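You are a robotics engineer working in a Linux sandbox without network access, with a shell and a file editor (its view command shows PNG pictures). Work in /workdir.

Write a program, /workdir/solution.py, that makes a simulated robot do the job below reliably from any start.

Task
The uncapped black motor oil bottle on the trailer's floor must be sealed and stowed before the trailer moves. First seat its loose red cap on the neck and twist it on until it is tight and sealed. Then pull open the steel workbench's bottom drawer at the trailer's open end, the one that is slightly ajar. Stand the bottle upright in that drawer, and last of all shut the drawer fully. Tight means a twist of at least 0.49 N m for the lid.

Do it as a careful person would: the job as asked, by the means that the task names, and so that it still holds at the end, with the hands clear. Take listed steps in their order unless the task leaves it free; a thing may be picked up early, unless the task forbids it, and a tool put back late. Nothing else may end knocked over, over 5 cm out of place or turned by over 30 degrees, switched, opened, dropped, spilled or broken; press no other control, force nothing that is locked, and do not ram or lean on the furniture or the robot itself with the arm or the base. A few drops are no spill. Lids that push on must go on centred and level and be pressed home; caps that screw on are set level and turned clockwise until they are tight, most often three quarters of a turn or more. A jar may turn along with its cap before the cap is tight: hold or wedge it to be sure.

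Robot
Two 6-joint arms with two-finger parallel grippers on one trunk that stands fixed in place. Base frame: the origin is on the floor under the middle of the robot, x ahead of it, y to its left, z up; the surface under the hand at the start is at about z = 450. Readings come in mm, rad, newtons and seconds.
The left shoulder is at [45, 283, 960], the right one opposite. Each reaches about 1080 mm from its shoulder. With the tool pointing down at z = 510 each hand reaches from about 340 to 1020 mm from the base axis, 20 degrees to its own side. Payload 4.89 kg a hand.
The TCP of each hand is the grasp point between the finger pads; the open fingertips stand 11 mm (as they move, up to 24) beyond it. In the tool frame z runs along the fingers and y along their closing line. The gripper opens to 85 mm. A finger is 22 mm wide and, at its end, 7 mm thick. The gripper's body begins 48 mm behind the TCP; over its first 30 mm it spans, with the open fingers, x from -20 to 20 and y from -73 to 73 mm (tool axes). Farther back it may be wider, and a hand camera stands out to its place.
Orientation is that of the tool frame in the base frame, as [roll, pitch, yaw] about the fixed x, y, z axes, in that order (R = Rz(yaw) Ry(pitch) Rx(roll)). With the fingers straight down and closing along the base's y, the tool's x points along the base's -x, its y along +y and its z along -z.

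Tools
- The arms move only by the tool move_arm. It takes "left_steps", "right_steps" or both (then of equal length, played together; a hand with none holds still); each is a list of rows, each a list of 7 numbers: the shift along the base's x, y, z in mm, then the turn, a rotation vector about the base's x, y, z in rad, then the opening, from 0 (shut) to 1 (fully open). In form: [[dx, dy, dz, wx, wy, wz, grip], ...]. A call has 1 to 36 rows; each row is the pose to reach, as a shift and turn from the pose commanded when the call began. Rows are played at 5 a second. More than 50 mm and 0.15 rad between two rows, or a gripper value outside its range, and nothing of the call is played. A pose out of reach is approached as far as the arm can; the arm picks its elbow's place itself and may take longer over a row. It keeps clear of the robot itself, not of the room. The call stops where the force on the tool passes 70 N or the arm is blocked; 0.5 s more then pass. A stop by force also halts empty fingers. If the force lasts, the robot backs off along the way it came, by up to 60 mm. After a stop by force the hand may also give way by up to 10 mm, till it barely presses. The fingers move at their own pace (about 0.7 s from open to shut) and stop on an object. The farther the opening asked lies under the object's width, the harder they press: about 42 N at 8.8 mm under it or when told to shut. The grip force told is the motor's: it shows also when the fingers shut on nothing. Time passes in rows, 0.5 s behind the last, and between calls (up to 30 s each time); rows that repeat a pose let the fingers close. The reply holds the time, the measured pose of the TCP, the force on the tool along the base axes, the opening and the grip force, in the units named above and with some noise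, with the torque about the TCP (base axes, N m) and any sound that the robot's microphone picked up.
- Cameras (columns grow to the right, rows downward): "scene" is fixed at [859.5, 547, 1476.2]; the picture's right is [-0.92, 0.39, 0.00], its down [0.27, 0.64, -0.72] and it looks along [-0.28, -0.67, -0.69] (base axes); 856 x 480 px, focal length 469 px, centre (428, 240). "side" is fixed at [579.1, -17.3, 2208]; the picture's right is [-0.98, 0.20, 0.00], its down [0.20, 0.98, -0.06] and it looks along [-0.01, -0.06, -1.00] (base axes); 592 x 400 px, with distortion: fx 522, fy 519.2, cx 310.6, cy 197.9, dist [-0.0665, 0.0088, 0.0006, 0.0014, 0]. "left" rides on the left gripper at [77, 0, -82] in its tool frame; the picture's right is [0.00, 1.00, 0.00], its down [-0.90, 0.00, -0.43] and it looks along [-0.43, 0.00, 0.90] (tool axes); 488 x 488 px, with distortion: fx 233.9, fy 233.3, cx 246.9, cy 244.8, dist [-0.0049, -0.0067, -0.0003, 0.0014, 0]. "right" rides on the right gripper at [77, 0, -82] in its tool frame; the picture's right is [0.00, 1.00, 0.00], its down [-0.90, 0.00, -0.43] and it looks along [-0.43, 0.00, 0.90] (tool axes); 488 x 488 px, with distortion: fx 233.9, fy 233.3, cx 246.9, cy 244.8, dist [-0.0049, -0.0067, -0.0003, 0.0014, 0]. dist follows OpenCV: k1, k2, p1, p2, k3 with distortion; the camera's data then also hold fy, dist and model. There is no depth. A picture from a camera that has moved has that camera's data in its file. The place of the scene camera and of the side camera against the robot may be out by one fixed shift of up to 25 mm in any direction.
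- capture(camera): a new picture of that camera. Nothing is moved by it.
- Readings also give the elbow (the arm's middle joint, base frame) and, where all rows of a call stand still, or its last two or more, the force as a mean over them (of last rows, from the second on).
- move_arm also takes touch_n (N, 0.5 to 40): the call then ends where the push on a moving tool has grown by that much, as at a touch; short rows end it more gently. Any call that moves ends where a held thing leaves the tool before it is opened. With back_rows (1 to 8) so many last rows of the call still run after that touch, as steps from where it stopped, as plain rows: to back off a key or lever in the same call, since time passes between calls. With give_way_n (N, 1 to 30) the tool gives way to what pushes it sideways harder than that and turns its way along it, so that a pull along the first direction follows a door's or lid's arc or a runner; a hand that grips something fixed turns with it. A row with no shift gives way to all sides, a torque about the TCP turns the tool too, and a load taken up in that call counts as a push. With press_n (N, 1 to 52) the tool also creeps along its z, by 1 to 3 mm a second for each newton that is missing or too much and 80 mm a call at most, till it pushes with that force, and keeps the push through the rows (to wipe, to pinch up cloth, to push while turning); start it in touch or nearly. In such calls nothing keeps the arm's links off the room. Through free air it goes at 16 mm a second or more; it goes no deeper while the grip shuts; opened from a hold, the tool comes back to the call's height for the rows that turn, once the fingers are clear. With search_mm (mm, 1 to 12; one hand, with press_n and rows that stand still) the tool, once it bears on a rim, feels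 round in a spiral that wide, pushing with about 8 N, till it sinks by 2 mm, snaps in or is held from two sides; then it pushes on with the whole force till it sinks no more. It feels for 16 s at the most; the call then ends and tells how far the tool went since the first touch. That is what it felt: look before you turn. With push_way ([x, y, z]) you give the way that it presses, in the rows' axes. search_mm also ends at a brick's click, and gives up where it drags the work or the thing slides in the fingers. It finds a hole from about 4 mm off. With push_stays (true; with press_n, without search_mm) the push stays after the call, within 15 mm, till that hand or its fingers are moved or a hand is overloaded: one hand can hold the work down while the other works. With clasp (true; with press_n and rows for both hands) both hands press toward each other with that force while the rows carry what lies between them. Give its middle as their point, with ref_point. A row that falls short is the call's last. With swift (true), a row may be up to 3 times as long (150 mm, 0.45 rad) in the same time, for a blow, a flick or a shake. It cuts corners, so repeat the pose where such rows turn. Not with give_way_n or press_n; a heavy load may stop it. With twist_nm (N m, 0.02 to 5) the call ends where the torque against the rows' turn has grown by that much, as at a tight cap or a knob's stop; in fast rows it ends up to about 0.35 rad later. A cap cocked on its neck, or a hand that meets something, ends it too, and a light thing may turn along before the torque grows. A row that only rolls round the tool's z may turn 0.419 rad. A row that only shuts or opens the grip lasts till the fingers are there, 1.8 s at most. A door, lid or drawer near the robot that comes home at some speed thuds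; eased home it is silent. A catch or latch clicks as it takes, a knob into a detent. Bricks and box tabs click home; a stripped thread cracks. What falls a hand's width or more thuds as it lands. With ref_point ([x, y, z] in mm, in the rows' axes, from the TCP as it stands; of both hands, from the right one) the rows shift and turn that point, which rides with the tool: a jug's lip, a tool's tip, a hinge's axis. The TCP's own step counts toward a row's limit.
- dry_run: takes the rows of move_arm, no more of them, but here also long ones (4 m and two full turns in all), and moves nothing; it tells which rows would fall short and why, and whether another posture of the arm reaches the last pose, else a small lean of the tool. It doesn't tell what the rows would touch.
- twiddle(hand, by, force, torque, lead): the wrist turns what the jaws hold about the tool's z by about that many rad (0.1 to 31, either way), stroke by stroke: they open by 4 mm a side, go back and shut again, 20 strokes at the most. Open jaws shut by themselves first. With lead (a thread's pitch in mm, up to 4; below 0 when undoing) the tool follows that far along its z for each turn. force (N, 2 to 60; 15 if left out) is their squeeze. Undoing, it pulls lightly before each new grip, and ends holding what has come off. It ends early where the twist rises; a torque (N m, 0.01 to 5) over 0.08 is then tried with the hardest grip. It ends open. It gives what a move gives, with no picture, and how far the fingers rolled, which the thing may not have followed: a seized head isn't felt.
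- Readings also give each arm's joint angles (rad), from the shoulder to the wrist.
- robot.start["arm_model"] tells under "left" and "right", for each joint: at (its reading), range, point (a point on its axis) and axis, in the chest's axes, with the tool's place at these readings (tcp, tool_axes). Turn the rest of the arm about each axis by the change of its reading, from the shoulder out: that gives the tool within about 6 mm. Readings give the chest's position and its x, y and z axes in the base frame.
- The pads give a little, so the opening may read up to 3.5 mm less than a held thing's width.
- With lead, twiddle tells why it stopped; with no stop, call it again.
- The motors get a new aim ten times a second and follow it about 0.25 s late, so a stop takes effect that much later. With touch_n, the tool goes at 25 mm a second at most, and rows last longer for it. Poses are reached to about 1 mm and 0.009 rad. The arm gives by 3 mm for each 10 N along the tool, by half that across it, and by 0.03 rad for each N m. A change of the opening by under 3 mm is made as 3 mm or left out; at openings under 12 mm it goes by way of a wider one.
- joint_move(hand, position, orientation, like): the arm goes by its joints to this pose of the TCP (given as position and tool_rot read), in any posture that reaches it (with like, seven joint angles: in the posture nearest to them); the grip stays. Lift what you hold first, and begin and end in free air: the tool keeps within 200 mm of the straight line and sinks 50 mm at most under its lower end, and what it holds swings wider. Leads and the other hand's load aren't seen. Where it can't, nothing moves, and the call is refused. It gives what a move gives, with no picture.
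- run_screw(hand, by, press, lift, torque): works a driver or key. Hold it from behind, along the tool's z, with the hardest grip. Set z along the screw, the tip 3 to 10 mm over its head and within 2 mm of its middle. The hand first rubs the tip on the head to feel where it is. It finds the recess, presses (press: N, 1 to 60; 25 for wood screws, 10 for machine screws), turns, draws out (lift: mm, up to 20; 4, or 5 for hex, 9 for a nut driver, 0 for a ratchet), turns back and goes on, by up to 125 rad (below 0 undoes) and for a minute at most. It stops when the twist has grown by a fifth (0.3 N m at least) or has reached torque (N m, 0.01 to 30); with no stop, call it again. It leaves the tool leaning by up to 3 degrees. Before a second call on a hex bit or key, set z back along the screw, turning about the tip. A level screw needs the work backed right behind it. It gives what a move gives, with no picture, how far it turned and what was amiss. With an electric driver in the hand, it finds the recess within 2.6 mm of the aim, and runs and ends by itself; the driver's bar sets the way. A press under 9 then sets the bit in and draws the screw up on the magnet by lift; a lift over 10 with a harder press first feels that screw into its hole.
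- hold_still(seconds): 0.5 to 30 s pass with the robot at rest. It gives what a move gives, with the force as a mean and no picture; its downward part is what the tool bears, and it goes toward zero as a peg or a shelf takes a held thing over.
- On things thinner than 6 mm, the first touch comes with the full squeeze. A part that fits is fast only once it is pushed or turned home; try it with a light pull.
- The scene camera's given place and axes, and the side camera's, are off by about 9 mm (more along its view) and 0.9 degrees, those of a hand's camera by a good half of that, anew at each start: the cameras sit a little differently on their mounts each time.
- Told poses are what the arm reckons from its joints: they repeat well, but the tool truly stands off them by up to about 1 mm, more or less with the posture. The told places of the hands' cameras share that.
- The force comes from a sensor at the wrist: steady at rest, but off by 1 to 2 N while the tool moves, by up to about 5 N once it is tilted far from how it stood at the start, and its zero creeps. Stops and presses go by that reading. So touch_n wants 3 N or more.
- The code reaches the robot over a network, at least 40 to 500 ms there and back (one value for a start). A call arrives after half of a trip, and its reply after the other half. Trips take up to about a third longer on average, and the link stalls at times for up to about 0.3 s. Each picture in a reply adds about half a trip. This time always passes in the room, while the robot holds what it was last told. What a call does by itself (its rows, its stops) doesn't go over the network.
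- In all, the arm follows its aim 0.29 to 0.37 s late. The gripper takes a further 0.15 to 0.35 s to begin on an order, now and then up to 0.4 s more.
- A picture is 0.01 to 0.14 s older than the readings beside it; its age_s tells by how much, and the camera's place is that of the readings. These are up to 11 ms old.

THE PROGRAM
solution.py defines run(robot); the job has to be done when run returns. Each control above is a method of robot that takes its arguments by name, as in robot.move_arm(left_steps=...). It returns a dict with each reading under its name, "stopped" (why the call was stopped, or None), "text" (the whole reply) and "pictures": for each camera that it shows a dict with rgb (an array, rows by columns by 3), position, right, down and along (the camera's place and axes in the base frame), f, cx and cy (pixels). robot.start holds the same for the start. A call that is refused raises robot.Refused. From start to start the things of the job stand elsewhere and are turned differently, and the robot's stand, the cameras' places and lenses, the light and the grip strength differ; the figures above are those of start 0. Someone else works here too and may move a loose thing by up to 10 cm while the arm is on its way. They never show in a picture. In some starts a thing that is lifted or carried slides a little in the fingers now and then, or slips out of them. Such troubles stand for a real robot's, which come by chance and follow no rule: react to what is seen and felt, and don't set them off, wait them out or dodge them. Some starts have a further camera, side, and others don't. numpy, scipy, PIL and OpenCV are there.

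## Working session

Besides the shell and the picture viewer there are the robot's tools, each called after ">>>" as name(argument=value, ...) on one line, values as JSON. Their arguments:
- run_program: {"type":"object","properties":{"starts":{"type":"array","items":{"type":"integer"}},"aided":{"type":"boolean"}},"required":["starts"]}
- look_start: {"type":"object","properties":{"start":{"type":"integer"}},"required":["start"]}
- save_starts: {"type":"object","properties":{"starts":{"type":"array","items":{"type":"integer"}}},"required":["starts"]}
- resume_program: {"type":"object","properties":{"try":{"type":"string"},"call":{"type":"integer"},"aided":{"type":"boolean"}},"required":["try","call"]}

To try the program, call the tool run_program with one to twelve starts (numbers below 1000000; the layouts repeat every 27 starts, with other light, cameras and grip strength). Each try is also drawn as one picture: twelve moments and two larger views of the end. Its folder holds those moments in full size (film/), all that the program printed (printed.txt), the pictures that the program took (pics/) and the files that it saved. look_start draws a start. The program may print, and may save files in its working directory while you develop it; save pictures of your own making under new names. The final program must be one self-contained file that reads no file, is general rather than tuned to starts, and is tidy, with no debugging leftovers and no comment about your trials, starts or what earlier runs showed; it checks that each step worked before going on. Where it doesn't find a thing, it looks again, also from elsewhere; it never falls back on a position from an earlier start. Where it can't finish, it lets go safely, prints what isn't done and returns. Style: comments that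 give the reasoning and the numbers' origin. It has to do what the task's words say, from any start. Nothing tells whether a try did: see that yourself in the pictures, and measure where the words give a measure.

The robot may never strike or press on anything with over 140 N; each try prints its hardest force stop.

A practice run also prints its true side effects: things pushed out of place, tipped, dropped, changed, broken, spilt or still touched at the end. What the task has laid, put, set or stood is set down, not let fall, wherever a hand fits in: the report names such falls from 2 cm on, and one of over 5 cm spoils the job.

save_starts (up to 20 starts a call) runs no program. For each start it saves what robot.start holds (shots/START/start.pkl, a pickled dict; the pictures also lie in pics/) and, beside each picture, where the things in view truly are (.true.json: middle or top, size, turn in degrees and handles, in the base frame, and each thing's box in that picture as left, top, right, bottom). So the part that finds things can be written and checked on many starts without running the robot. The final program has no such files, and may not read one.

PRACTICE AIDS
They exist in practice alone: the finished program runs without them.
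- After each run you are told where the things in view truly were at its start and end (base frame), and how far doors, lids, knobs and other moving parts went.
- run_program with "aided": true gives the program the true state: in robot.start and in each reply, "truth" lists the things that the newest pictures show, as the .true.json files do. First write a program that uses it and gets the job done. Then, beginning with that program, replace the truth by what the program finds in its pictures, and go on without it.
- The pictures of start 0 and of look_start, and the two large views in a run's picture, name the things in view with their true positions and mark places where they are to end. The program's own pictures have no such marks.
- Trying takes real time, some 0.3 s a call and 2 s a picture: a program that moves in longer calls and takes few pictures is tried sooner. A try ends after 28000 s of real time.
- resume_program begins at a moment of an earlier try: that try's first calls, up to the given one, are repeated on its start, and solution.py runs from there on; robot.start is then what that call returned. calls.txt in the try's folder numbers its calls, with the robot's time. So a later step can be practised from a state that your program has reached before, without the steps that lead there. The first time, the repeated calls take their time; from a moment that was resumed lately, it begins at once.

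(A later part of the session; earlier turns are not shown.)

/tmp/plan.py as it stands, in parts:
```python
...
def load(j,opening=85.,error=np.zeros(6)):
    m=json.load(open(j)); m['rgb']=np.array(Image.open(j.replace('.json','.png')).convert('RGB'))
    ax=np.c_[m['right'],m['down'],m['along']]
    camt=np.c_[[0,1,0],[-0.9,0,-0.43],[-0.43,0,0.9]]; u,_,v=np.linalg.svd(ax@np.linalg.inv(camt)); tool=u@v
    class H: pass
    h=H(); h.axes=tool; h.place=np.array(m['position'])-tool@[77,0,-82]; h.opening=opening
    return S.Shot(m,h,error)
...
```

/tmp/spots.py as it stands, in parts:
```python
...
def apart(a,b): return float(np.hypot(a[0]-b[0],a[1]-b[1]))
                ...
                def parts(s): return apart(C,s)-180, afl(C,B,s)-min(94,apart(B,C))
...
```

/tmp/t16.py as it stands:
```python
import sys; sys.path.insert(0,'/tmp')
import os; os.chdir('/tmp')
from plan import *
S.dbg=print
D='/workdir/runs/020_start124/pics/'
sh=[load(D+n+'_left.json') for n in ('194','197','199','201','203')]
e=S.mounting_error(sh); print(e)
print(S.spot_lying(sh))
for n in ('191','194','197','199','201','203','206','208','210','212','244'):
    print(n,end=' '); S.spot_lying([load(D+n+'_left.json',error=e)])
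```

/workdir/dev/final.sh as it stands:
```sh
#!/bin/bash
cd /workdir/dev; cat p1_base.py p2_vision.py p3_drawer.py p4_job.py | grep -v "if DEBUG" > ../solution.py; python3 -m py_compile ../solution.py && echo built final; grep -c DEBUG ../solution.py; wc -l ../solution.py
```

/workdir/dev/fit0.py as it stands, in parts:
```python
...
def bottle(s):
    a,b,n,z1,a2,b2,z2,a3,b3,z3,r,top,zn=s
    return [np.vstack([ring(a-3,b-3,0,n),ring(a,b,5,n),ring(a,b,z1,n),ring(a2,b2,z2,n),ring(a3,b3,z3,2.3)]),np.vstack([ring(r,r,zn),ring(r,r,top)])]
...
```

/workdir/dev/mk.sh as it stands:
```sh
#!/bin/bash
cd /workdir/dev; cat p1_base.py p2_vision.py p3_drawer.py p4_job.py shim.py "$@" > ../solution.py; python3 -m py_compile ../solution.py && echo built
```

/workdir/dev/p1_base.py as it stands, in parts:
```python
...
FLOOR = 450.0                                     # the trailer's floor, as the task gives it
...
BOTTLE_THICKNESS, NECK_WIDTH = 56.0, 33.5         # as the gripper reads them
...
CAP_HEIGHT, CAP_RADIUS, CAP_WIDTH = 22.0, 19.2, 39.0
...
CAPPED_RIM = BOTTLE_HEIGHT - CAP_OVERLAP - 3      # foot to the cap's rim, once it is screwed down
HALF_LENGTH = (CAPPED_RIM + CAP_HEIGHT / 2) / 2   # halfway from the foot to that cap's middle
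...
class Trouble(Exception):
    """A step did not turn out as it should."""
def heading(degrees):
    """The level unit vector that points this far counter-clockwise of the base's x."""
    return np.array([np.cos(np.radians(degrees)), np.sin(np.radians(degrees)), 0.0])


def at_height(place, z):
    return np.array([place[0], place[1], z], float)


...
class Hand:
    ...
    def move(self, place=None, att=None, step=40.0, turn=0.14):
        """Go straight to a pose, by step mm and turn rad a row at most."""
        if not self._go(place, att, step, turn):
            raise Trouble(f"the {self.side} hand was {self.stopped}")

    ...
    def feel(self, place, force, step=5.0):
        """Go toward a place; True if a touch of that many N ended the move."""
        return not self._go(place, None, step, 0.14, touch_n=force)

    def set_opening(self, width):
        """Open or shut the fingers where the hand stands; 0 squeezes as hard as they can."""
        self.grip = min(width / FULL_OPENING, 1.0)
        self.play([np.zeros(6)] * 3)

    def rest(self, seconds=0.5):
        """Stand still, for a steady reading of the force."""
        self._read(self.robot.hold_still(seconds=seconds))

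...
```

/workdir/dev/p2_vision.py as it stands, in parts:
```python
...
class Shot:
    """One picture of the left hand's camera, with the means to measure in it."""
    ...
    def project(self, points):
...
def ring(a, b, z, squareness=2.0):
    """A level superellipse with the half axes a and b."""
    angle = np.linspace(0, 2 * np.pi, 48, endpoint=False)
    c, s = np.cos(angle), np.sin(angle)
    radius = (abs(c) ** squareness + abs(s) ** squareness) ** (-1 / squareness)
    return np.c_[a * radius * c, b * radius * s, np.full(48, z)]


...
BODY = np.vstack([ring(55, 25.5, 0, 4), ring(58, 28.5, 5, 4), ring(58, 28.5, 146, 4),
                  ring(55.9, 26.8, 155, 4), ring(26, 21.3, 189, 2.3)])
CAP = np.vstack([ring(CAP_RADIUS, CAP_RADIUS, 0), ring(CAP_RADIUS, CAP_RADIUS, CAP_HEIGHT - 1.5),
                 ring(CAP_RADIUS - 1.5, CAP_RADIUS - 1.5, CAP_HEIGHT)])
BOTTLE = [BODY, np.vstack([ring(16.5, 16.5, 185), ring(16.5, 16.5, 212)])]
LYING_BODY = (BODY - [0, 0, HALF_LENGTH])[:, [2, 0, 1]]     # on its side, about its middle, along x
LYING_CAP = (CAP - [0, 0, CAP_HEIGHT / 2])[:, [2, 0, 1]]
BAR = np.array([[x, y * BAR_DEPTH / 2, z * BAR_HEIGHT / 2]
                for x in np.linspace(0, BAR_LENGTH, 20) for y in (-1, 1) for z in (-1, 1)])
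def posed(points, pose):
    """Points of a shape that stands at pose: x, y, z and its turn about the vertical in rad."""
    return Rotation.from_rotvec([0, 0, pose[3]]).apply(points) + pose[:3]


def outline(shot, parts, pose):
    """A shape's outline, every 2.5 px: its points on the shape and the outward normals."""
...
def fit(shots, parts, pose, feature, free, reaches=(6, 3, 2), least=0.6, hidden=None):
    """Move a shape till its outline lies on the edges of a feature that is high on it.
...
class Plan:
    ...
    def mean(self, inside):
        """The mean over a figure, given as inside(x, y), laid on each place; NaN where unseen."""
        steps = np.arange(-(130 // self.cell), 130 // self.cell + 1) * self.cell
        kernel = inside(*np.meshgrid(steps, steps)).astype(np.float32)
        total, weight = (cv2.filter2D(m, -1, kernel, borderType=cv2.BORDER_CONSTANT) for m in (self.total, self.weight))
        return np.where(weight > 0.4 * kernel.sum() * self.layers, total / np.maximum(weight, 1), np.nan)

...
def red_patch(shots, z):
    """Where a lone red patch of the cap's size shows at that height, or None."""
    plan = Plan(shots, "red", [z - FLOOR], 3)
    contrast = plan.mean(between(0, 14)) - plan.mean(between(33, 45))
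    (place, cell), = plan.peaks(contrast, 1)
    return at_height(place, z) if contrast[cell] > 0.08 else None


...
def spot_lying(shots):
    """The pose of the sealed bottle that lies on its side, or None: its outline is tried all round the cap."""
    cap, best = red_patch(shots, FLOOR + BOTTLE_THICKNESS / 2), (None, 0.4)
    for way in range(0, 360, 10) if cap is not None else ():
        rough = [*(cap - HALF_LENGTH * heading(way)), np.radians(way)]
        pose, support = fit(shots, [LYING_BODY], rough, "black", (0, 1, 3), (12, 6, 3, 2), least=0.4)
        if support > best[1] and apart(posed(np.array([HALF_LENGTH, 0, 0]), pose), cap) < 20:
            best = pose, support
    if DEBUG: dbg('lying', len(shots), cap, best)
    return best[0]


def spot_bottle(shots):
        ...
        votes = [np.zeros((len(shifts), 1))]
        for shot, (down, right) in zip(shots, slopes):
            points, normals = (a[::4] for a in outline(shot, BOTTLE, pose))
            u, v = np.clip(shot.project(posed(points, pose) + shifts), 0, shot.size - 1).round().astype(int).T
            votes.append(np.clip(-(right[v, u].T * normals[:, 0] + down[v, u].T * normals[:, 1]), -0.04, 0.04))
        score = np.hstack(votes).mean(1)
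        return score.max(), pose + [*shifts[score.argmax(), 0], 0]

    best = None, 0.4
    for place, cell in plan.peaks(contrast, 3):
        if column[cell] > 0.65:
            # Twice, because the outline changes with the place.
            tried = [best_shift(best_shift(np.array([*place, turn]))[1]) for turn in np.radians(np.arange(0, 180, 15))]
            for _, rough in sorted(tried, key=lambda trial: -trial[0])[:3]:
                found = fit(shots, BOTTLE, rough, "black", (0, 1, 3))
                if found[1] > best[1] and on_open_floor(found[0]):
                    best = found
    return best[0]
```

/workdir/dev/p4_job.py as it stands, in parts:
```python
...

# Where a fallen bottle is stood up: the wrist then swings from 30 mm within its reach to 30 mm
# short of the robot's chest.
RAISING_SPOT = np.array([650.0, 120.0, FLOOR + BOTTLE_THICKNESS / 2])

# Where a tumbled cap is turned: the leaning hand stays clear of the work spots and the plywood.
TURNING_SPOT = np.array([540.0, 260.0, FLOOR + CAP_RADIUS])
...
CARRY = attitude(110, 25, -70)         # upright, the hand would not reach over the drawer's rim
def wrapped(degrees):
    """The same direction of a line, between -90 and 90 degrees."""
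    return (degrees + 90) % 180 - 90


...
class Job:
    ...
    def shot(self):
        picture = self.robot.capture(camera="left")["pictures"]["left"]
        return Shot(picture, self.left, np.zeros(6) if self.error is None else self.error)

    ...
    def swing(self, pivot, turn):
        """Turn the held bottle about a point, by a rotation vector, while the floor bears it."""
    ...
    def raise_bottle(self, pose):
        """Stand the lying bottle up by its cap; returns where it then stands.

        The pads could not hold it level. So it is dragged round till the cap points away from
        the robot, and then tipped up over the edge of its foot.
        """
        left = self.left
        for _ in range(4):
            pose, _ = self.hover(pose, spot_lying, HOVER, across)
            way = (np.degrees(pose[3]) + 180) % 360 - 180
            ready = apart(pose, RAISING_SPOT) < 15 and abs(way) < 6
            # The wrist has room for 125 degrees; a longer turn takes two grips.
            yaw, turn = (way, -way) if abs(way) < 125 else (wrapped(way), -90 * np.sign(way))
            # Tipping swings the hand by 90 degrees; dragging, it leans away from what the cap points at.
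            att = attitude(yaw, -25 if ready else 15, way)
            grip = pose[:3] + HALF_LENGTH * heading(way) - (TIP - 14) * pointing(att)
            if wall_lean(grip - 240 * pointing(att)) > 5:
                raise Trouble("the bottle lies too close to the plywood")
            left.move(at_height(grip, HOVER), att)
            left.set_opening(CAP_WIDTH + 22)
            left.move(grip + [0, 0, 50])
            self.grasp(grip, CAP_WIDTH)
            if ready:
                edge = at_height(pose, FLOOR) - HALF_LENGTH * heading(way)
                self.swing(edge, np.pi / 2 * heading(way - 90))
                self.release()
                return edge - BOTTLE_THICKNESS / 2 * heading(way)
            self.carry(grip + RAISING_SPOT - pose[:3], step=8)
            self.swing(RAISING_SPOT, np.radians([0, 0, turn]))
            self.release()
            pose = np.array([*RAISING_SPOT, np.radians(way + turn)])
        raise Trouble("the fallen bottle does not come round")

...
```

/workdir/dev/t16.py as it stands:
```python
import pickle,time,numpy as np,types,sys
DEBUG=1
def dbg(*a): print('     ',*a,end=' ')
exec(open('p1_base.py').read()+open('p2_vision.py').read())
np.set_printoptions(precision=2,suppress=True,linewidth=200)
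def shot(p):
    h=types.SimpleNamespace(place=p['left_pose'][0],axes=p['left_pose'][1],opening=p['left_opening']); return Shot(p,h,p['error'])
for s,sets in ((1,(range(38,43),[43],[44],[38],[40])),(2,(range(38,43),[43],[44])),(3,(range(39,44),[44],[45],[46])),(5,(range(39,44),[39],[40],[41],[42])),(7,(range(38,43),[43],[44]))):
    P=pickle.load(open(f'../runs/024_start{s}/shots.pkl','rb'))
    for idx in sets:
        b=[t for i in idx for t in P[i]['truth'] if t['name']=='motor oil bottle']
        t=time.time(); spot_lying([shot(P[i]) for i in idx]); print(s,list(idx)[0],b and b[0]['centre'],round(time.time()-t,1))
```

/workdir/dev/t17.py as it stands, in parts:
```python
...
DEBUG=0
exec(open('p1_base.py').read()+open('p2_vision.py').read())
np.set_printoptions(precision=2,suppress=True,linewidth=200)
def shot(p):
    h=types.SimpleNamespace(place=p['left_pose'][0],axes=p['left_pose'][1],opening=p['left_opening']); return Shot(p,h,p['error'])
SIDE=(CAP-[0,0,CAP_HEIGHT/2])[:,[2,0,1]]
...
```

View /tmp/m.png

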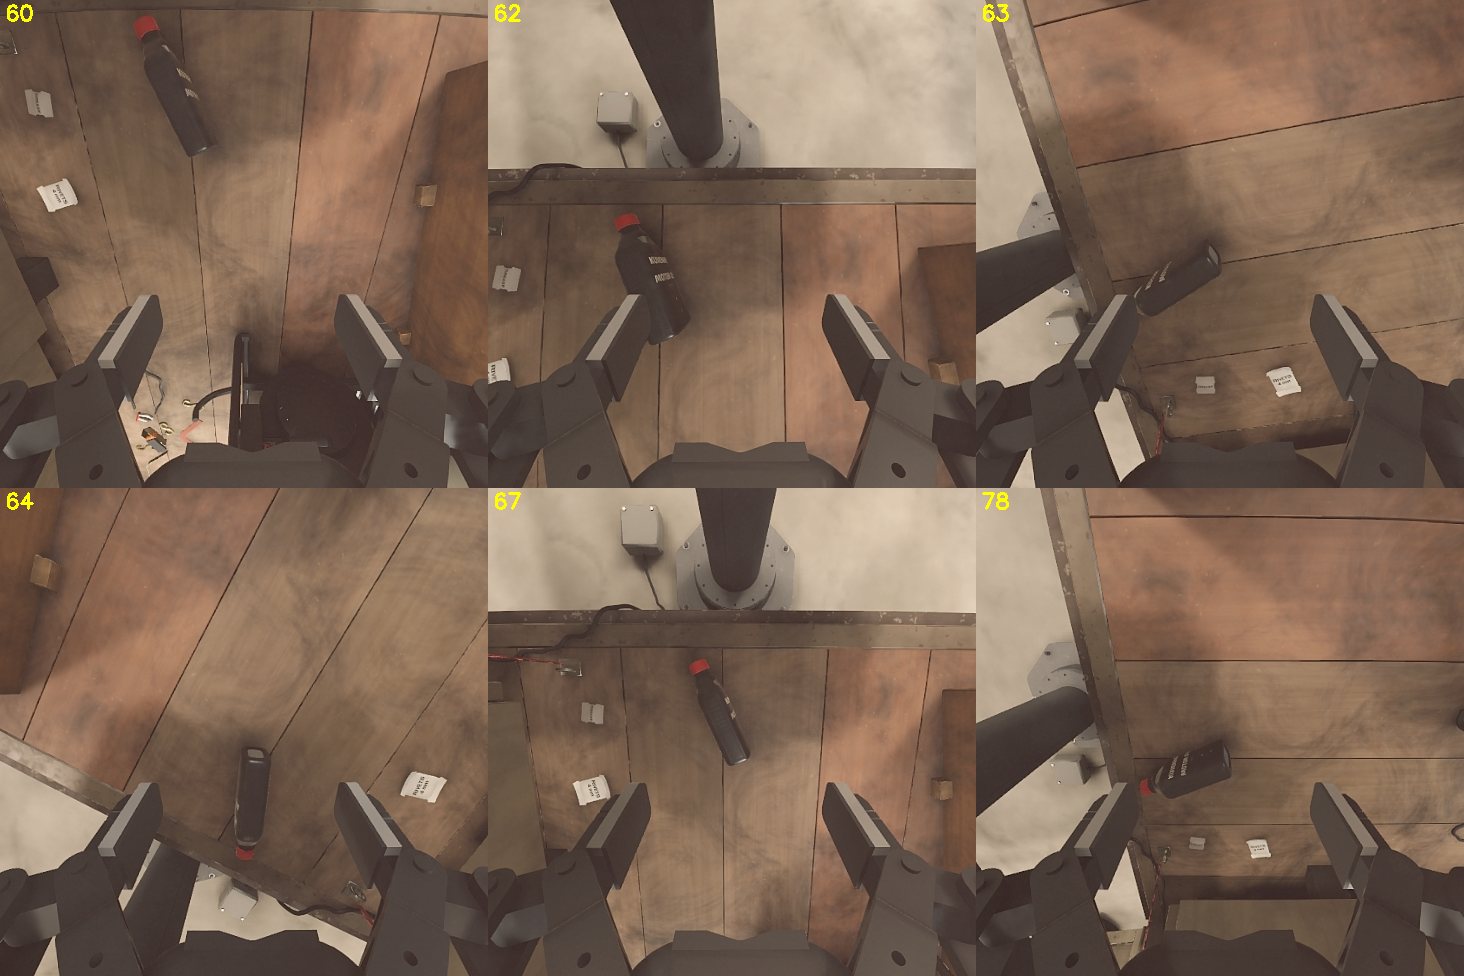

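```bash
cd /workdir/dev; python3 - <<'E'
s=open('p2_vision.py').read()
old='''LYING_BODY = (BODY - [0, 0, HALF_LENGTH])[:, [2, 0, 1]]     # on its side, about its middle, along x
LYING_CAP = (CAP - [0, 0, CAP_HEIGHT / 2])[:, [2, 0, 1]]
'''
new='''# Lying along x, about their middles; the bottle on its flat side and on its narrow one.
LYING_BODIES = [(BODY - [0, 0, HALF_LENGTH])[:, axes] for axes in ([2, 0, 1], [2, 1, 0])]
LYING_CAP = (CAP - [0, 0, CAP_HEIGHT / 2])[:, [2, 0, 1]]
'''
assert old in s; s=s.replace(old,new)
old=s[s.index("    cap, best = red_patch(shots, FLOOR + BOTTLE_THICKNESS / 2)"):s.index("    if DEBUG: dbg('lying'")]
new='''    best = None, 0.4
    for body in LYING_BODIES:
        cap = red_patch(shots, FLOOR + body[:, 2].max())
        for way in range(0, 360, 10) if cap is not None else ():
            rough = [*(cap - HALF_LENGTH * heading(way)), np.radians(way)]
            pose, support = fit(shots, [body], rough, "black", (0, 1, 3), (12, 6, 3, 2), least=0.4)
            if support > best[1] and apart(posed(np.array([HALF_LENGTH, 0, 0]), pose), cap) < 20:
                best = pose, support
'''
s=s.replace(old,new)
open('p2_vision.py','w').write(s)

s=open('p4_job.py').read()
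old=s[s.index("# Where a fallen bottle is stood up"):s.index("# Where a tumbled cap")]
new='''# Where a fallen bottle is stood up: the wrist then swings from just within its reach to just
# short of the robot's chest.
RAISING_SPOT = np.array([660.0, 120.0])

'''
s=s.replace(old,new)
old=s[s.index("            way = (np.degrees(pose[3]) + 180) % 360 - 180"):s.index('        raise Trouble("the fallen bottle')]
new=old.replace("            way = (np.degrees(pose[3]) + 180) % 360 - 180\n","            way, spot = (np.degrees(pose[3]) + 180) % 360 - 180, at_height(RAISING_SPOT, pose[2])\n")
head,tail=new.split("\n",1)
tail=tail.replace("RAISING_SPOT","spot").replace("return edge - BOTTLE_THICKNESS / 2 * heading(way)","return edge - (pose[2] - FLOOR) * heading(way)")
s=s.replace(old,head+"\n"+tail)
open('p4_job.py','w').write(s)
E
cat >> t16.py <<'E'
P=pickle.load(open('../runs/031_start21/shots.pkl','rb'))
for idx in (range(60,65),range(65,69),[60],[62],[64],[67],[78],[79]):
    t=time.time(); spot_lying([shot(P[i]) for i in idx]); print(list(idx)[0],round(time.time()-t,1))
E
python3 t16.py; sed -n '/def raise_bottle/,/def fetch_bottle/p' p4_job.py
```

```text
      lying 5 [692. 327. 508.] (array([676.48, 227.45, 478.5 ,   1.36]), 0.8201754385964912) 1 38 [677.0, 231.0, 479.0] 2.9
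      lying 1 [695. 324. 508.] (array([676.19, 227.63, 478.5 ,   1.36]), 0.8604651162790697) 1 43 [677.0, 231.0, 479.0] 1.1
      lying 1 [695. 324. 508.] (array([676.15, 227.79, 478.5 ,   1.36]), 0.877906976744186) 1 44 [677.0, 231.0, 479.0] 1.2
      lying 1 [689. 327. 508.] (array([676.67, 227.91, 478.5 ,   1.37]), 0.8247422680412371) 1 38 [677.0, 231.0, 479.0] 1.2
      lying 1 None (None, 0.4) 1 40 [677.0, 231.0, 479.0] 0.0
      lying 5 [ 611. -102.  508.] (array([612.48,  -0.57, 478.5 ,   4.7 ]), 0.7057692307692308) 2 38 [612.0, -2.0, 479.0] 3.6
      lying 1 [ 614. -105.  508.] (array([612.25,   0.35, 478.5 ,   4.71]), 0.6766467065868264) 2 43 [612.0, -2.0, 479.0] 1.0
      lying 1 [749. 120. 508.] (array([650.27, 118.59, 478.5 ,   0.01]), 0.7923497267759563) 2 44 [653.0, 119.0, 479.0] 1.2
      lying 5 [458. 102. 508.] (array([559.29,  74.65, 478.5 ,   2.91]), 0.7375478927203065) 3 39 [557.0, 76.0, 479.0] 3.5
      lying 1 [458. 102. 508.] (array([559.51,  75.44, 478.5 ,   2.9 ]), 0.7484276729559748) 3 44 [557.0, 76.0, 479.0] 0.9
      lying 1 [671. 219. 508.] (array([648.21, 121.92, 478.5 ,   1.33]), 0.7745664739884393) 3 45 [650.0, 124.0, 479.0] 1.1
      lying 1 [749. 120. 508.] (array([650.31, 116.73, 478.5 ,   0.02]), 0.7341040462427746) 3 46 [653.0, 116.0, 479.0] 1.1
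      lying 5 [641. 159. 508.] (None, 0.4) 5 39 [640.0, 141.0, 561.0] 3.7
      lying 1 [665. 165. 508.] (None, 0.4) 5 39 [640.0, 141.0, 561.0] 1.2
      lying 1 None (None, 0.4) 5 40 [640.0, 141.0, 561.0] 0.0
      lying 1 [653. 138. 508.] (None, 0.4) 5 41 [640.0, 141.0, 561.0] 1.2
      lying 1 [620. 171. 508.] (None, 0.4) 5 42 [640.0, 141.0, 561.0] 1.1
      lying 5 [671. -66. 508.] (array([607.56,  13.07, 478.5 ,   5.37]), 0.6451612903225806) 7 38 [610.0, 11.0, 479.0] 3.0
      lying 1 [668. -66. 508.] (array([608.57,  13.2 , 478.5 ,   5.37]), 0.6785714285714286) 7 43 [610.0, 11.0, 479.0] 1.1
      lying 1 [746. 120. 508.] (array([648.83, 119.94, 478.5 ,  -0.01]), 0.8529411764705882) 7 44 [652.0, 120.0, 479.0] 1.0
      lying 5 [368. -81. 508.] (array([473.25, -35.24, 508.  ,   3.56]), 0.4786150712830957) 60 3.0
      lying 4 [368. -78. 508.] (array([472.25, -35.25, 508.  ,   3.56]), 0.4986149584487535) 65 2.5
      lying 1 [368. -78. 508.] (array([472.6 , -35.19, 508.  ,   3.56]), 0.4444444444444444) 60 0.7
      lying 1 [371. -84. 508.] (array([474.29, -35.36, 508.  ,   3.56]), 0.40476190476190477) 62 1.2
      lying 1 None (None, 0.4) 64 0.0
      lying 1 [374. -78. 508.] (array([473.25, -34.94, 508.  ,   3.56]), 0.5333333333333333) 67 1.2
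      lying 1 [362. -90. 508.] (array([472.45, -36.06, 508.  ,   3.56]), 0.47674418604651164) 78 0.7
      lying 1 [377. -78. 508.] (array([462.17, -40.41, 508.  ,   3.57]), 0.46710526315789475) 79 1.1
    def raise_bottle(self, pose):
        """Stand the lying bottle up by its cap; returns where it then stands.

        The pads could not hold it level. So it is dragged round till the cap points away from
        the robot, and then tipped up over the edge of its foot.
        """
        left = self.left
        for _ in range(4):
            pose, _ = self.hover(pose, spot_lying, HOVER, across)
            way, spot = (np.degrees(pose[3]) + 180) % 360 - 180, at_height(RAISING_SPOT, pose[2])
            ready = apart(pose, spot) < 15 and abs(way) < 6
            # The wrist has room for 125 degrees; a longer turn takes two grips.
            yaw, turn = (way, -way) if abs(way) < 125 else (wrapped(way), -90 * np.sign(way))
            # Tipping swings the hand by 90 degrees; dragging, it leans away from what the cap points at.
            att = attitude(yaw, -25 if ready else 15, way)
            grip = pose[:3] + HALF_LENGTH * heading(way) - (TIP - 14) * pointing(att)
            if wall_lean(grip - 240 * pointing(att)) > 5:
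                raise Trouble("the bottle lies too close to the plywood")
            left.move(at_height(grip, HOVER), att)
            left.set_opening(CAP_WIDTH + 22)
            left.move(grip + [0, 0, 50])
            self.grasp(grip, CAP_WIDTH)
            if ready:
                edge = at_height(pose, FLOOR) - HALF_LENGTH * heading(way)
                self.swing(edge, np.pi / 2 * heading(way - 90))
                self.release()
                return edge - (pose[2] - FLOOR) * heading(way)
            self.carry(grip + spot - pose[:3], step=8)
            self.swing(spot, np.radians([0, 0, turn]))
            self.release()
            pose = np.array([*spot, np.radians(way + turn)])
        raise Trouble("the fallen bottle does not come round")

    def fetch_bottle(self):
```

```bash
cd /workdir/dev; cat > /tmp/ov.py <<'E'
import pickle,numpy as np,types,sys,os
os.chdir('/workdir/dev')
DEBUG=0
exec(open('p1_base.py').read()+open('p2_vision.py').read())
def shot(p):
    h=types.SimpleNamespace(place=p['left_pose'][0],axes=p['left_pose'][1],opening=p['left_opening']); return Shot(p,h,p['error'])
P=pickle.load(open('../runs/031_start21/shots.pkl','rb'))
ims=[]
for i,pose in ((79,[473,-35,508,3.56]),(79,[462.2,-40.4,508,3.57]),(62,[473,-35,508,3.56])):
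    s=shot(P[i]); pose=np.array(pose,float)
    for base in (np.clip(255*(P[i]['rgb']/255.)**.7,0,255), np.repeat(np.clip(s.black*200,0,255)[...,None],3,2)):
        im=cv2.resize(base.astype(np.uint8),None,fx=2,fy=2)
        pts,_=outline(s,[LYING_BODIES[1]],pose); px=s.project(posed(pts,pose))
        for p in px: cv2.circle(im,tuple((p*2+.5).astype(int)),1,(0,255,0),-1)
        c=(px.mean(0)*2).astype(int).clip(250,976-250); ims.append(im[c[1]-250:c[1]+250,c[0]-250:c[0]+250])
cv2.imwrite('/tmp/m.png',np.vstack([np.hstack(ims[0::2]),np.hstack(ims[1::2])])[...,::-1])
E
python3 /tmp/ov.py
```

```text
(no output)
```

View /tmp/m.png

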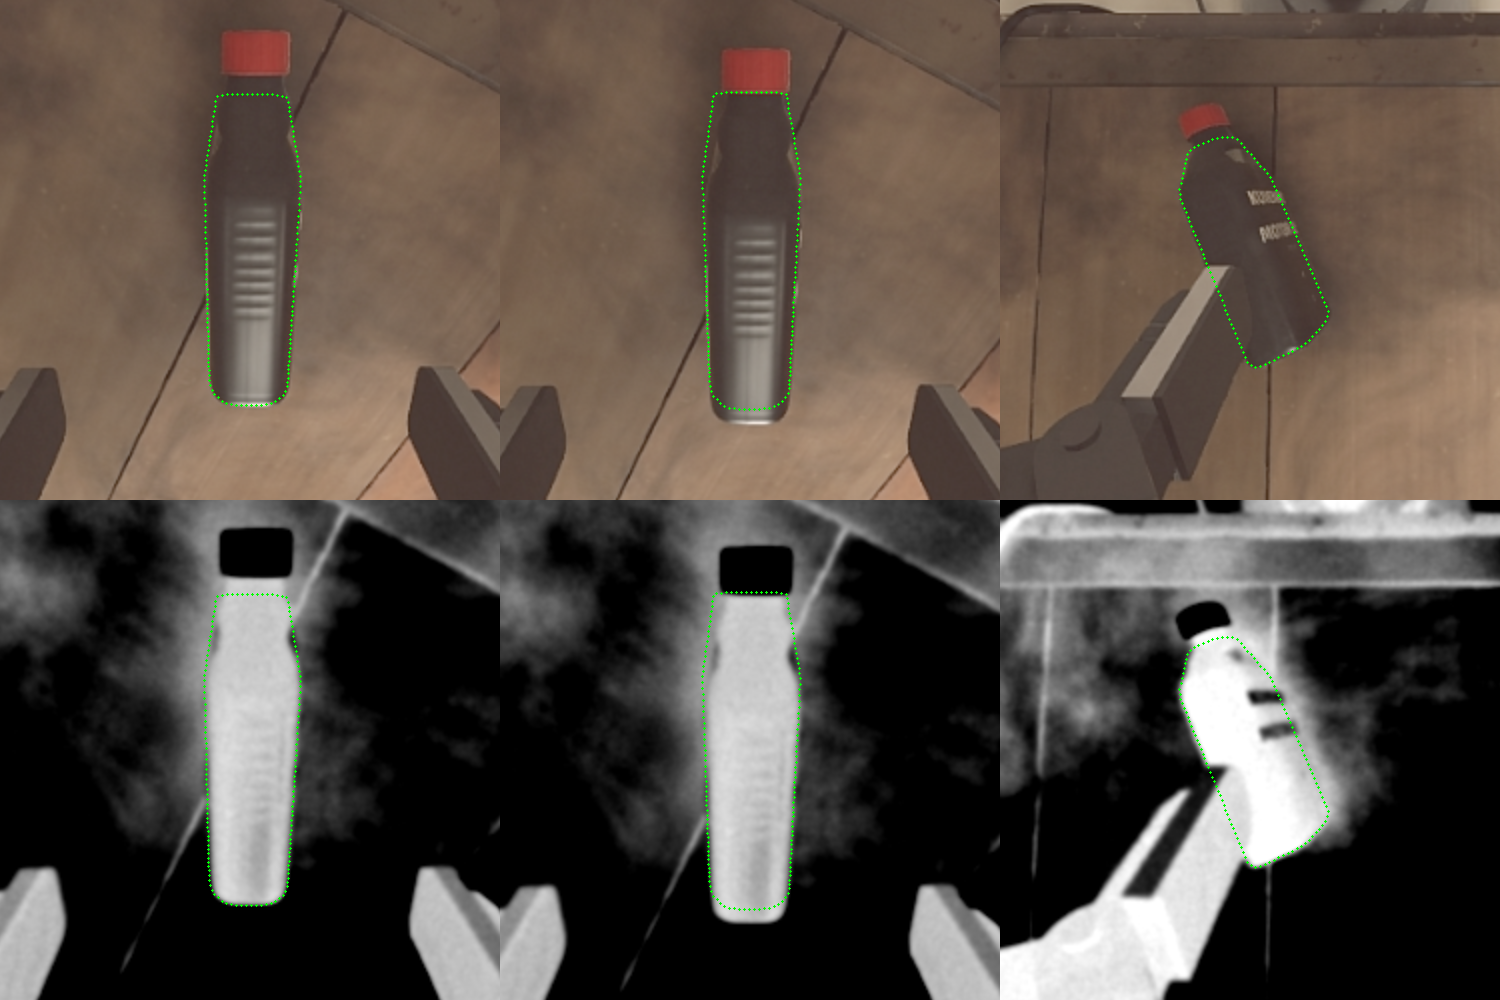

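```bash
cd /workdir/dev; python3 - <<'E'
s=open('p2_vision.py').read()
old=s[s.index("BOTTLE = [BODY,"):s.index("LYING_CAP =")]
new='''BOTTLE, UNDER_CAP = ([BODY, np.vstack([ring(16.5, 16.5, 185), ring(16.5, 16.5, z)])] for z in (212, CAPPED_RIM))
# Lying along x, about their middles; the sealed bottle on its flat side and on its narrow one.
LYING_BOTTLES = [[(part - [0, 0, HALF_LENGTH])[:, axes] for part in UNDER_CAP] for axes in ([2, 0, 1], [2, 1, 0])]
'''
s=s.replace(old,new)
s=s.replace('''    for body in LYING_BODIES:
        cap = red_patch(shots, FLOOR + body[:, 2].max())''','''    for parts in LYING_BOTTLES:
        cap = red_patch(shots, FLOOR + parts[0][:, 2].max())''').replace('fit(shots, [body], rough, "black"','fit(shots, parts, rough, "black"')
open('p2_vision.py','w').write(s)
E
python3 t16.py | cut -c1-170
```

```text
      lying 5 [692. 327. 508.] (array([676.52, 227.51, 478.5 ,   1.36]), 0.8776824034334764) 1 38 [677.0, 231.0, 479.0] 4.2
      lying 1 [695. 324. 508.] (array([676.24, 227.72, 478.5 ,   1.36]), 0.9028571428571428) 1 43 [677.0, 231.0, 479.0] 1.3
      lying 1 [695. 324. 508.] (array([676.2 , 227.84, 478.5 ,   1.36]), 0.9252873563218391) 1 44 [677.0, 231.0, 479.0] 1.3
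      lying 1 [689. 327. 508.] (array([676.64, 227.52, 478.5 ,   1.37]), 0.8888888888888888) 1 38 [677.0, 231.0, 479.0] 1.2
      lying 1 None (None, 0.4) 1 40 [677.0, 231.0, 479.0] 0.0
      lying 5 [ 611. -102.  508.] (array([612.49,  -0.63, 478.5 ,   4.7 ]), 0.7387218045112782) 2 38 [612.0, -2.0, 479.0] 4.2
      lying 1 [ 614. -105.  508.] (array([612.27,   0.88, 478.5 ,   4.71]), 0.7344632768361582) 2 43 [612.0, -2.0, 479.0] 1.2
      lying 1 [749. 120. 508.] (array([650.35, 118.67, 478.5 ,   0.01]), 0.8333333333333334) 2 44 [653.0, 119.0, 479.0] 1.3
      lying 5 [458. 102. 508.] (array([559.38,  74.68, 478.5 ,   2.9 ]), 0.7933579335793358) 3 39 [557.0, 76.0, 479.0] 4.1
      lying 1 [458. 102. 508.] (array([559.97,  75.4 , 478.5 ,   2.9 ]), 0.7738095238095238) 3 44 [557.0, 76.0, 479.0] 1.1
      lying 1 [671. 219. 508.] (array([648.25, 122.  , 478.5 ,   1.33]), 0.8125) 3 45 [650.0, 124.0, 479.0] 1.3
      lying 1 [749. 120. 508.] (array([650.37, 116.7 , 478.5 ,   0.02]), 0.7840909090909091) 3 46 [653.0, 116.0, 479.0] 1.4
      lying 5 [641. 159. 508.] (None, 0.4) 5 39 [640.0, 141.0, 561.0] 4.9
      lying 1 [665. 165. 508.] (None, 0.4) 5 39 [640.0, 141.0, 561.0] 1.4
      lying 1 None (None, 0.4) 5 40 [640.0, 141.0, 561.0] 0.0
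      lying 1 [653. 138. 508.] (None, 0.4) 5 41 [640.0, 141.0, 561.0] 1.4
      lying 1 [620. 171. 508.] (None, 0.4) 5 42 [640.0, 141.0, 561.0] 1.4
      lying 5 [671. -66. 508.] (array([607.54,  13.07, 478.5 ,   5.37]), 0.7620087336244541) 7 38 [610.0, 11.0, 479.0] 4.1
      lying 1 [668. -66. 508.] (array([608.6 ,  13.17, 478.5 ,   5.37]), 0.7251461988304093) 7 43 [610.0, 11.0, 479.0] 1.6
      lying 1 [746. 120. 508.] (array([648.81, 119.92, 478.5 ,  -0.01]), 0.9017341040462428) 7 44 [652.0, 120.0, 479.0] 1.5
      lying 5 [368. -81. 508.] (array([473.17, -35.04, 508.  ,   3.56]), 0.5208747514910537) 60 4.4
      lying 4 [368. -78. 508.] (array([472.67, -34.95, 508.  ,   3.56]), 0.5516304347826086) 65 3.6
      lying 1 [368. -78. 508.] (array([472.91, -34.94, 508.  ,   3.56]), 0.4918032786885246) 60 0.9
      lying 1 [371. -84. 508.] (array([473.92, -35.39, 508.  ,   3.56]), 0.5057471264367817) 62 1.5
      lying 1 None (None, 0.4) 64 0.0
      lying 1 [374. -78. 508.] (array([473.63, -34.79, 508.  ,   3.56]), 0.6170212765957447) 67 1.6
      lying 1 [362. -90. 508.] (array([472.41, -36.04, 508.  ,   3.56]), 0.5465116279069767) 78 0.8
      lying 1 [377. -78. 508.] (array([475.96, -33.8 , 508.  ,   3.56]), 0.554140127388535) 79 1.6
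```

```bash
cd /workdir/dev; grep -n "left the tool" ../runs/031_start20/log.txt | cut -c1-300; cat > inj_narrow.py <<'E'


import zlib
_take=Job.take_bottle; _done=[]
def _tb(self):
    hang=_take(self)
    if _done: return hang
    _done.append(1)
    rng=np.random.default_rng(zlib.crc32(self.robot.start['pictures']['left']['rgb'].tobytes())); left=self.left
    yaw=rng.uniform(-80,30); side=0
    a=CARRY+np.radians([0,0,yaw]); left.move(left.place+[rng.uniform(0,60),rng.uniform(0,40),0],a,step=10,turn=0.07)
    left.feel(left.place-[0,0,30],5,step=1.5)
    way=np.degrees(self.bottle[3])+yaw; way=wrapped(way)+ (180 if rng.uniform()<.3 else 0)
    foot=left.place-hang; foot[2]=FLOOR
    self.swing(foot+52*heading(way),np.radians(42)*heading(way+90))
    left.set_opening(85); print('INJECT narrow',round(way)); left.rest(2)
    raise Trouble('injected')
Job.take_bottle=_tb
E
./mk.sh inj_narrow.py
```

```text
168:143 t=293.9 attempt>stow_bottle>_tb>move left n=5 {} p=[603.3, 103.6, 720.3] F=[-0.7, 0.6, -1.0] T=[-0.16, -0.09, 0.04] o=8.0 q6=1.984 stopped in row 5 (left hand): the held thing left the tool; the commanded pose is now the measured one ['heard: thud']
built
```

>>> run_program(starts=[21,3,5,6,7])

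```text
start 21: the program ran to its end; ended at 270 s after 188 calls; force stops 0; side effects: oil bottle tipped; picture: runs/032_start21/film.png
truly, at the start (base frame, mm): motor oil bottle middle [570.0, -43.0, 561.0], turned 145.0 degrees; steel workbench near bottom drawer middle [713.0, -532.0, 696.0], slid to 40.0 (shut 0.0, open 320.0); steel workbench near bottom drawer inside top [713.0, -595.0, 610.0], turned -180.0 degrees; tie-down strap middle [375.0, -479.0, 975.0]
truly, at the end (base frame, mm): motor oil bottle middle [452.0, 107.0, 508.0], turned 71.0 degrees; steel workbench near bottom drawer middle [713.0, -252.0, 696.0], slid to 319.8 (shut 0.0, open 320.0); steel workbench near bottom drawer inside top [713.0, -315.0, 610.0], turned -180.0 degrees; lid middle [363.0, 160.0, 509.0], turned -117.0 degrees; hitch ball middle [499.0, -166.0, 664.0], turned -160.0 degrees; tie-down strap middle [375.0, -479.0, 975.0]; oil bottle middle [607.0, -165.0, 716.0], turned 176.0 degrees; oil bottle middle [724.0, -163.0, 716.0], turned -179.0 degrees
truly, parts that move: steel workbench near bottom drawer slides from 0 (shut) to 320 (open) mm: 40 at the start, 39.9 to 319.8 on the way, 319.8 at the end; steel workbench near fourth drawer slides from 0 (shut) to 320 (open) mm: 0 at the start, 0 to 0 on the way, 0 at the end; steel workbench near third drawer slides from 0 (shut) to 320 (open) mm: 0 at the start, 0 to 0 on the way, 0 at the end; steel workbench near second drawer slides from 0 (shut) to 320 (open) mm: 0 at the start, 0 to 0 on the way, 0 at the end
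The cap is tight: 0.69 N m.
The drawer is open: 319 mm.
INJECT narrow 166
Trouble: injected.
Trouble: the left hand can't reach [441. 126. 950.].
Trouble: the left hand can't reach [439. 127. 971.].
Trouble: the left hand can't reach [439. 127. 950.].
Trouble: the left hand can't reach [439. 127. 971.].
Trouble: the left hand can't reach [439. 127. 950.].
Trouble: the left hand can't reach [439. 127. 971.].
Trouble: the left hand can't reach [439. 127. 950.].
Trouble: the left hand can't reach [439. 127. 971.].
Trouble: the left hand can't reach [439. 127. 950.].
Trouble: the left hand can't reach [439. 127. 971.].
Trouble: the left hand can't reach [439. 127. 950.].
Trouble: the left hand can't reach [439. 127. 971.].
Trouble: the left hand can't reach [439. 127. 950.].
Trouble: the left hand can't reach [439. 127. 950.].
Not done: stand the bottle in the drawer, shut the drawer.

start 3: the program ran to its end; ended at 747 s after 350 calls; force stops 0; side effects: none; picture: runs/032_start3/film.png
truly, at the start (base frame, mm): motor oil bottle middle [708.0, 229.0, 561.0], turned -180.0 degrees; steel workbench near bottom drawer middle [713.0, -532.0, 696.0], slid to 40.0 (shut 0.0, open 320.0); steel workbench near bottom drawer inside top [713.0, -595.0, 610.0], turned -180.0 degrees; tie-down strap middle [375.0, -479.0, 975.0]
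truly, at the end (base frame, mm): steel workbench near bottom drawer middle [713.0, -572.0, 696.0], slid to 0.0 (shut 0.0, open 320.0); tie-down strap middle [375.0, -479.0, 975.0]
truly, parts that move: steel workbench near bottom drawer slides from 0 (shut) to 320 (open) mm: 40 at the start, -0 to 319.8 on the way, 0 at the end; steel workbench near fourth drawer slides from 0 (shut) to 320 (open) mm: 0 at the start, 0 to 0 on the way, 0 at the end; steel workbench near third drawer slides from 0 (shut) to 320 (open) mm: 0 at the start, 0 to 0 on the way, 0 at the end; steel workbench near second drawer slides from 0 (shut) to 320 (open) mm: 0 at the start, 0 to 0 on the way, 0 at the end; steel workbench near top drawer slides from 0 (shut) to 320 (open) mm: 0 at the start, 0 to 0 on the way, 0 at the end
The cap is tight: 0.69 N m.
The drawer is open: 320 mm.
INJECT narrow 209
Trouble: injected.
Trouble: a thing is no longer where it was seen.
Trouble: the bottle did not swing round.
The drawer is open: 320 mm.
The bottle stands in the drawer.
The drawer is shut: flush within 1.2 mm.
The job is done.

start 5: the program ran to its end; ended at 430 s after 228 calls; force stops 0; side effects: none; picture: runs/032_start5/film.png
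truly, at the start (base frame, mm): motor oil bottle middle [516.0, 45.0, 561.0], turned 61.0 degrees; steel workbench near bottom drawer middle [713.0, -532.0, 696.0], slid to 40.0 (shut 0.0, open 320.0); steel workbench near bottom drawer inside top [713.0, -595.0, 610.0], turned -180.0 degrees; tie-down strap middle [375.0, -479.0, 975.0]; bottle jack box middle [478.0, 628.0, 1105.0], turned -84.0 degrees
truly, at the end (base frame, mm): motor oil bottle middle [553.0, -623.0, 721.0], turned -38.0 degrees; steel workbench near bottom drawer middle [713.0, -572.0, 696.0], slid to 0.0 (shut 0.0, open 320.0); tie-down strap middle [375.0, -479.0, 975.0]
truly, parts that move: steel workbench near bottom drawer slides from 0 (shut) to 320 (open) mm: 40 at the start, 0 to 319.8 on the way, 0 at the end; steel workbench near fourth drawer slides from 0 (shut) to 320 (open) mm: 0 at the start, 0 to 0 on the way, 0 at the end; steel workbench near third drawer slides from 0 (shut) to 320 (open) mm: 0 at the start, 0 to 0 on the way, 0 at the end; steel workbench near second drawer slides from 0 (shut) to 320 (open) mm: 0 at the start, 0 to 0 on the way, 0 at the end; generator ignition switch turns from 0 (shut) to 50 (open) degrees: -0 at the start, -0 to -0 on the way, -0 at the end; generator starter handle slides from 0 (shut) to 280 (open) mm: -0 at the start, -0 to -0 on the way, -0 at the end; steel workbench near top drawer slides from 0 (shut) to 320 (open) mm: 0 at the start, 0 to 0 on the way, 0 at the end
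The cap is tight: 0.78 N m.
The drawer is open: 320 mm.
Trouble: the bottle did not swing round.
Trouble: the left hand can't reach [759.  28. 736.].
Trouble: the left hand can't reach [757.  29. 971.].
Trouble: the left hand can't reach [756.  30. 950.].
Trouble: the left hand can't reach [755.  30. 971.].
Trouble: the left hand can't reach [752.  32. 971.].
The bottle stands in the drawer.
The drawer is shut: flush within 1.0 mm.
The job is done.

start 6: the program ran to its end; ended at 389 s after 207 calls; force stops 0; side effects: none; picture: runs/032_start6/film.png
truly, at the start (base frame, mm): motor oil bottle middle [518.0, 69.0, 561.0], turned -52.0 degrees; steel workbench near bottom drawer middle [713.0, -532.0, 696.0], slid to 40.0 (shut 0.0, open 320.0); tie-down strap middle [375.0, -479.0, 975.0]
truly, at the end (base frame, mm): motor oil bottle middle [553.0, -624.0, 721.0], turned 24.0 degrees; steel workbench near bottom drawer middle [713.0, -572.0, 696.0], slid to 0.0 (shut 0.0, open 320.0); tie-down strap middle [375.0, -479.0, 975.0]
truly, parts that move: steel workbench near bottom drawer slides from 0 (shut) to 320 (open) mm: 40 at the start, 0 to 319.8 on the way, 0 at the end; steel workbench near fourth drawer slides from 0 (shut) to 320 (open) mm: 0 at the start, 0 to 0 on the way, 0 at the end; steel workbench near third drawer slides from 0 (shut) to 320 (open) mm: 0 at the start, 0 to 0 on the way, 0 at the end; steel workbench near second drawer slides from 0 (shut) to 320 (open) mm: 0 at the start, 0 to 0 on the way, 0 at the end; generator starter handle slides from 0 (shut) to 280 (open) mm: -0 at the start, -0 to -0 on the way, -0 at the end; generator ignition switch turns from 0 (shut) to 50 (open) degrees: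 -0 at the start, -0 to -0 on the way, -0 at the end; steel workbench near top drawer slides from 0 (shut) to 320 (open) mm: 0 at the start, 0 to 0 on the way, 0 at the end
The cap is tight: 0.69 N m.
The drawer is open: 319 mm.
INJECT narrow 23
Trouble: injected.
The bottle stands in the drawer.
The drawer is shut: flush within 1.0 mm.
The job is done.

start 7: the program ran to its end; ended at 565 s after 291 calls; force stops 0; side effects: none; picture: runs/032_start7/film.png
truly, at the start (base frame, mm): motor oil bottle middle [579.0, 128.0, 561.0], turned 113.0 degrees; steel workbench near bottom drawer middle [713.0, -532.0, 696.0], slid to 40.0 (shut 0.0, open 320.0); steel workbench near bottom drawer inside top [713.0, -595.0, 610.0], turned -180.0 degrees; tie-down strap middle [375.0, -479.0, 975.0]
truly, at the end (base frame, mm): motor oil bottle middle [563.0, -555.0, 721.0], turned 171.0 degrees; steel workbench near bottom drawer middle [713.0, -572.0, 696.0], slid to 0.0 (shut 0.0, open 320.0); tie-down strap middle [375.0, -479.0, 975.0]
truly, parts that move: steel workbench near bottom drawer slides from 0 (shut) to 320 (open) mm: 40 at the start, -0 to 319.8 on the way, 0 at the end; steel workbench near fourth drawer slides from 0 (shut) to 320 (open) mm: 0 at the start, 0 to 0 on the way, 0 at the end; steel workbench near third drawer slides from 0 (shut) to 320 (open) mm: 0 at the start, 0 to 0 on the way, 0 at the end; steel workbench near second drawer slides from 0 (shut) to 320 (open) mm: 0 at the start, 0 to 0 on the way, 0 at the end; steel workbench near top drawer slides from 0 (shut) to 320 (open) mm: 0 at the start, 0 to 0 on the way, 0 at the end
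The cap is tight: 0.73 N m.
The drawer is open: 319 mm.
INJECT narrow 165
Trouble: injected.
Trouble: a thing is no longer where it was seen.
The drawer is open: 319 mm.
The bottle stands in the drawer.
The drawer is shut: flush within 0.8 mm.
The job is done.
```

```bash
cd /workdir; for s in 3 7; do grep -n "raise_bottle\|lying\|let_go\|fetch_bottle>take" runs/032_start$s/log.txt | sed 's/attempt>stow_bottle>//; s/F=.*o=/o=/' | cut -c1-330 | grep -n "swing\|lying\|let_go\|grasp" | head -30; echo; done
```

```text
1:154:130 t=264.0 attempt>let_go>set_opening left n=3 {} p=[445.8, 20.3, 655.3] o=85.1 q6=2.046  
2:155:131 t=266.5 attempt>let_go>move left n=8 {} p=[445.8, 20.6, 950.4] o=85.1 q6=2.046  ['heard: thud']
3:170:145 t=284.2 attempt>let_go>set_opening left n=3 {} p=[590.2, 74.9, 747.8] o=85.1 q6=2.192  
4:171:146 t=286.3 attempt>let_go>move left n=6 {} p=[590.6, 74.6, 950.4] o=85.1 q6=2.194  
5:204:   # lying 5 [332.   6. 508.] (array([446.93,  15.11, 508.  ,   3.19]), 0.4911591355599214)
7:207:   # lying 1 [338.  15. 508.] (array([448.43,  15.94, 508.  ,   3.19]), 0.5568862275449101)
11:211:183 t=374.2 fetch_bottle>raise_bottle>grasp>feel left n=10 {'touch_n': 5} p=[343.5, 11.3, 518.3] o=61.0 q6=0.639  
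12:212:184 t=376.3 fetch_bottle>raise_bottle>grasp>set_opening left n=3 {} p=[343.5, 11.1, 518.7] o=39.2 q6=0.642  
14:214:186 t=391.4 fetch_bottle>raise_bottle>swing left n=36 {'ref_point': [106.5, 4.400000000000006, -10.200000000000045]} p=[665.2, 13.2, 518.3] o=39.2 q6=1.955  
21:222:   # lying 1 [668.   0. 508.] (array([661.67, 117.82, 508.  ,   4.74]), 0.9447852760736196)
25:226:197 t=416.2 fetch_bottle>raise_bottle>grasp>feel left n=10 {'touch_n': 5} p=[664.9, 12.6, 517.1] o=61.0 q6=-1.203  
26:227:198 t=418.2 fetch_bottle>raise_bottle>grasp>set_opening left n=3 {} p=[665.1, 12.6, 517.4] o=39.2 q6=-1.201  
28:229:200 t=427.5 fetch_bottle>raise_bottle>swing left n=36 {'ref_point': [-3.2999999999999545, 105.5, -9.299999999999955]} p=[765.9, 119.8, 517.1] o=39.2 q6=0.23  
34:236:   # lying 1 [776. 126. 508.] (array([659.88, 120.14, 508.  ,  -0.  ]), 0.8159509202453987)
38:240:210 t=447.2 fetch_bottle>raise_bottle>grasp>feel left n=11 {'touch_n': 5} p=[772.2, 120.2, 516.7] o=60.7 q6=0.178  
39:241:211 t=449.4 fetch_bottle>raise_bottle>grasp>set_opening left n=3 {} p=[772.3, 120.1, 516.9] o=39.2 q6=0.178  
40:242:212 t=451.1 fetch_bottle>raise_bottle>swing left n=36 {'ref_point': [-220.4225974480919, 0.43768700155177953, -66.89999999999998]} p=[754.6, 119.5, 558.1] o=0.0 q6=0.204 stopped in row 5 (left hand): the held thing left the tool; the commanded pose is now the measured one 
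41:244:215 t=454.4 attempt>let_go>set_opening left n=3 {} p=[754.8, 119.7, 558.0] o=60.7 q6=0.204  
42:245:216 t=457.3 attempt>let_go>move left n=10 {} p=[754.8, 119.7, 950.3] o=60.7 q6=0.204  
43:257:   # lying 5 [767. 126. 508.] (array([654.77, 125.58, 508.  ,  -0.01]), 0.6807511737089202)
45:260:   # lying 1 [773. 126. 508.] (array([655.53, 126.13, 508.  ,  -0.01]), 0.7361963190184049)
49:264:233 t=498.1 fetch_bottle>raise_bottle>grasp>feel left n=11 {'touch_n': 5} p=[767.0, 125.1, 517.1] o=60.7 q6=0.164  
50:265:234 t=500.3 fetch_bottle>raise_bottle>grasp>set_opening left n=3 {} p=[767.2, 124.9, 517.4] o=39.2 q6=0.164  
51:266:235 t=508.4 fetch_bottle>raise_bottle>swing left n=36 {'ref_point': [-219.66630122904076, 2.444845729511698, -67.39999999999998]} p=[480.7, 127.9, 672.4] o=39.6 q6=0.26  
55:388:348 t=740.0 attempt>stand_clear>let_go>set_opening left n=3 {} p=[600.3, -170.6, 809.6] o=85.1 q6=2.485  
56:389:349 t=741.7 attempt>stand_clear>let_go>move left n=4 {} p=[600.6, -170.3, 950.4] o=85.1 q6=2.484  

1:160:136 t=260.2 attempt>let_go>set_opening left n=3 {} p=[476.6, 156.2, 650.8] o=85.1 q6=1.016  
2:161:137 t=262.6 attempt>let_go>move left n=8 {} p=[476.0, 156.3, 950.5] o=85.1 q6=1.016  
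3:176:151 t=279.4 attempt>let_go>set_opening left n=3 {} p=[587.0, 72.9, 748.1] o=85.1 q6=2.196  
4:177:152 t=281.4 attempt>let_go>move left n=6 {} p=[586.9, 73.0, 950.5] o=85.1 q6=2.196  
5:210:   # lying 5 [536.  99. 508.] (None, 0.4)
6:325:289 t=558.4 attempt>stand_clear>let_go>set_opening left n=3 {} p=[599.9, -169.9, 809.8] o=85.1 q6=2.468  
7:326:290 t=560.0 attempt>stand_clear>let_go>move left n=4 {} p=[600.3, -169.8, 950.0] o=85.1 q6=2.468  
```

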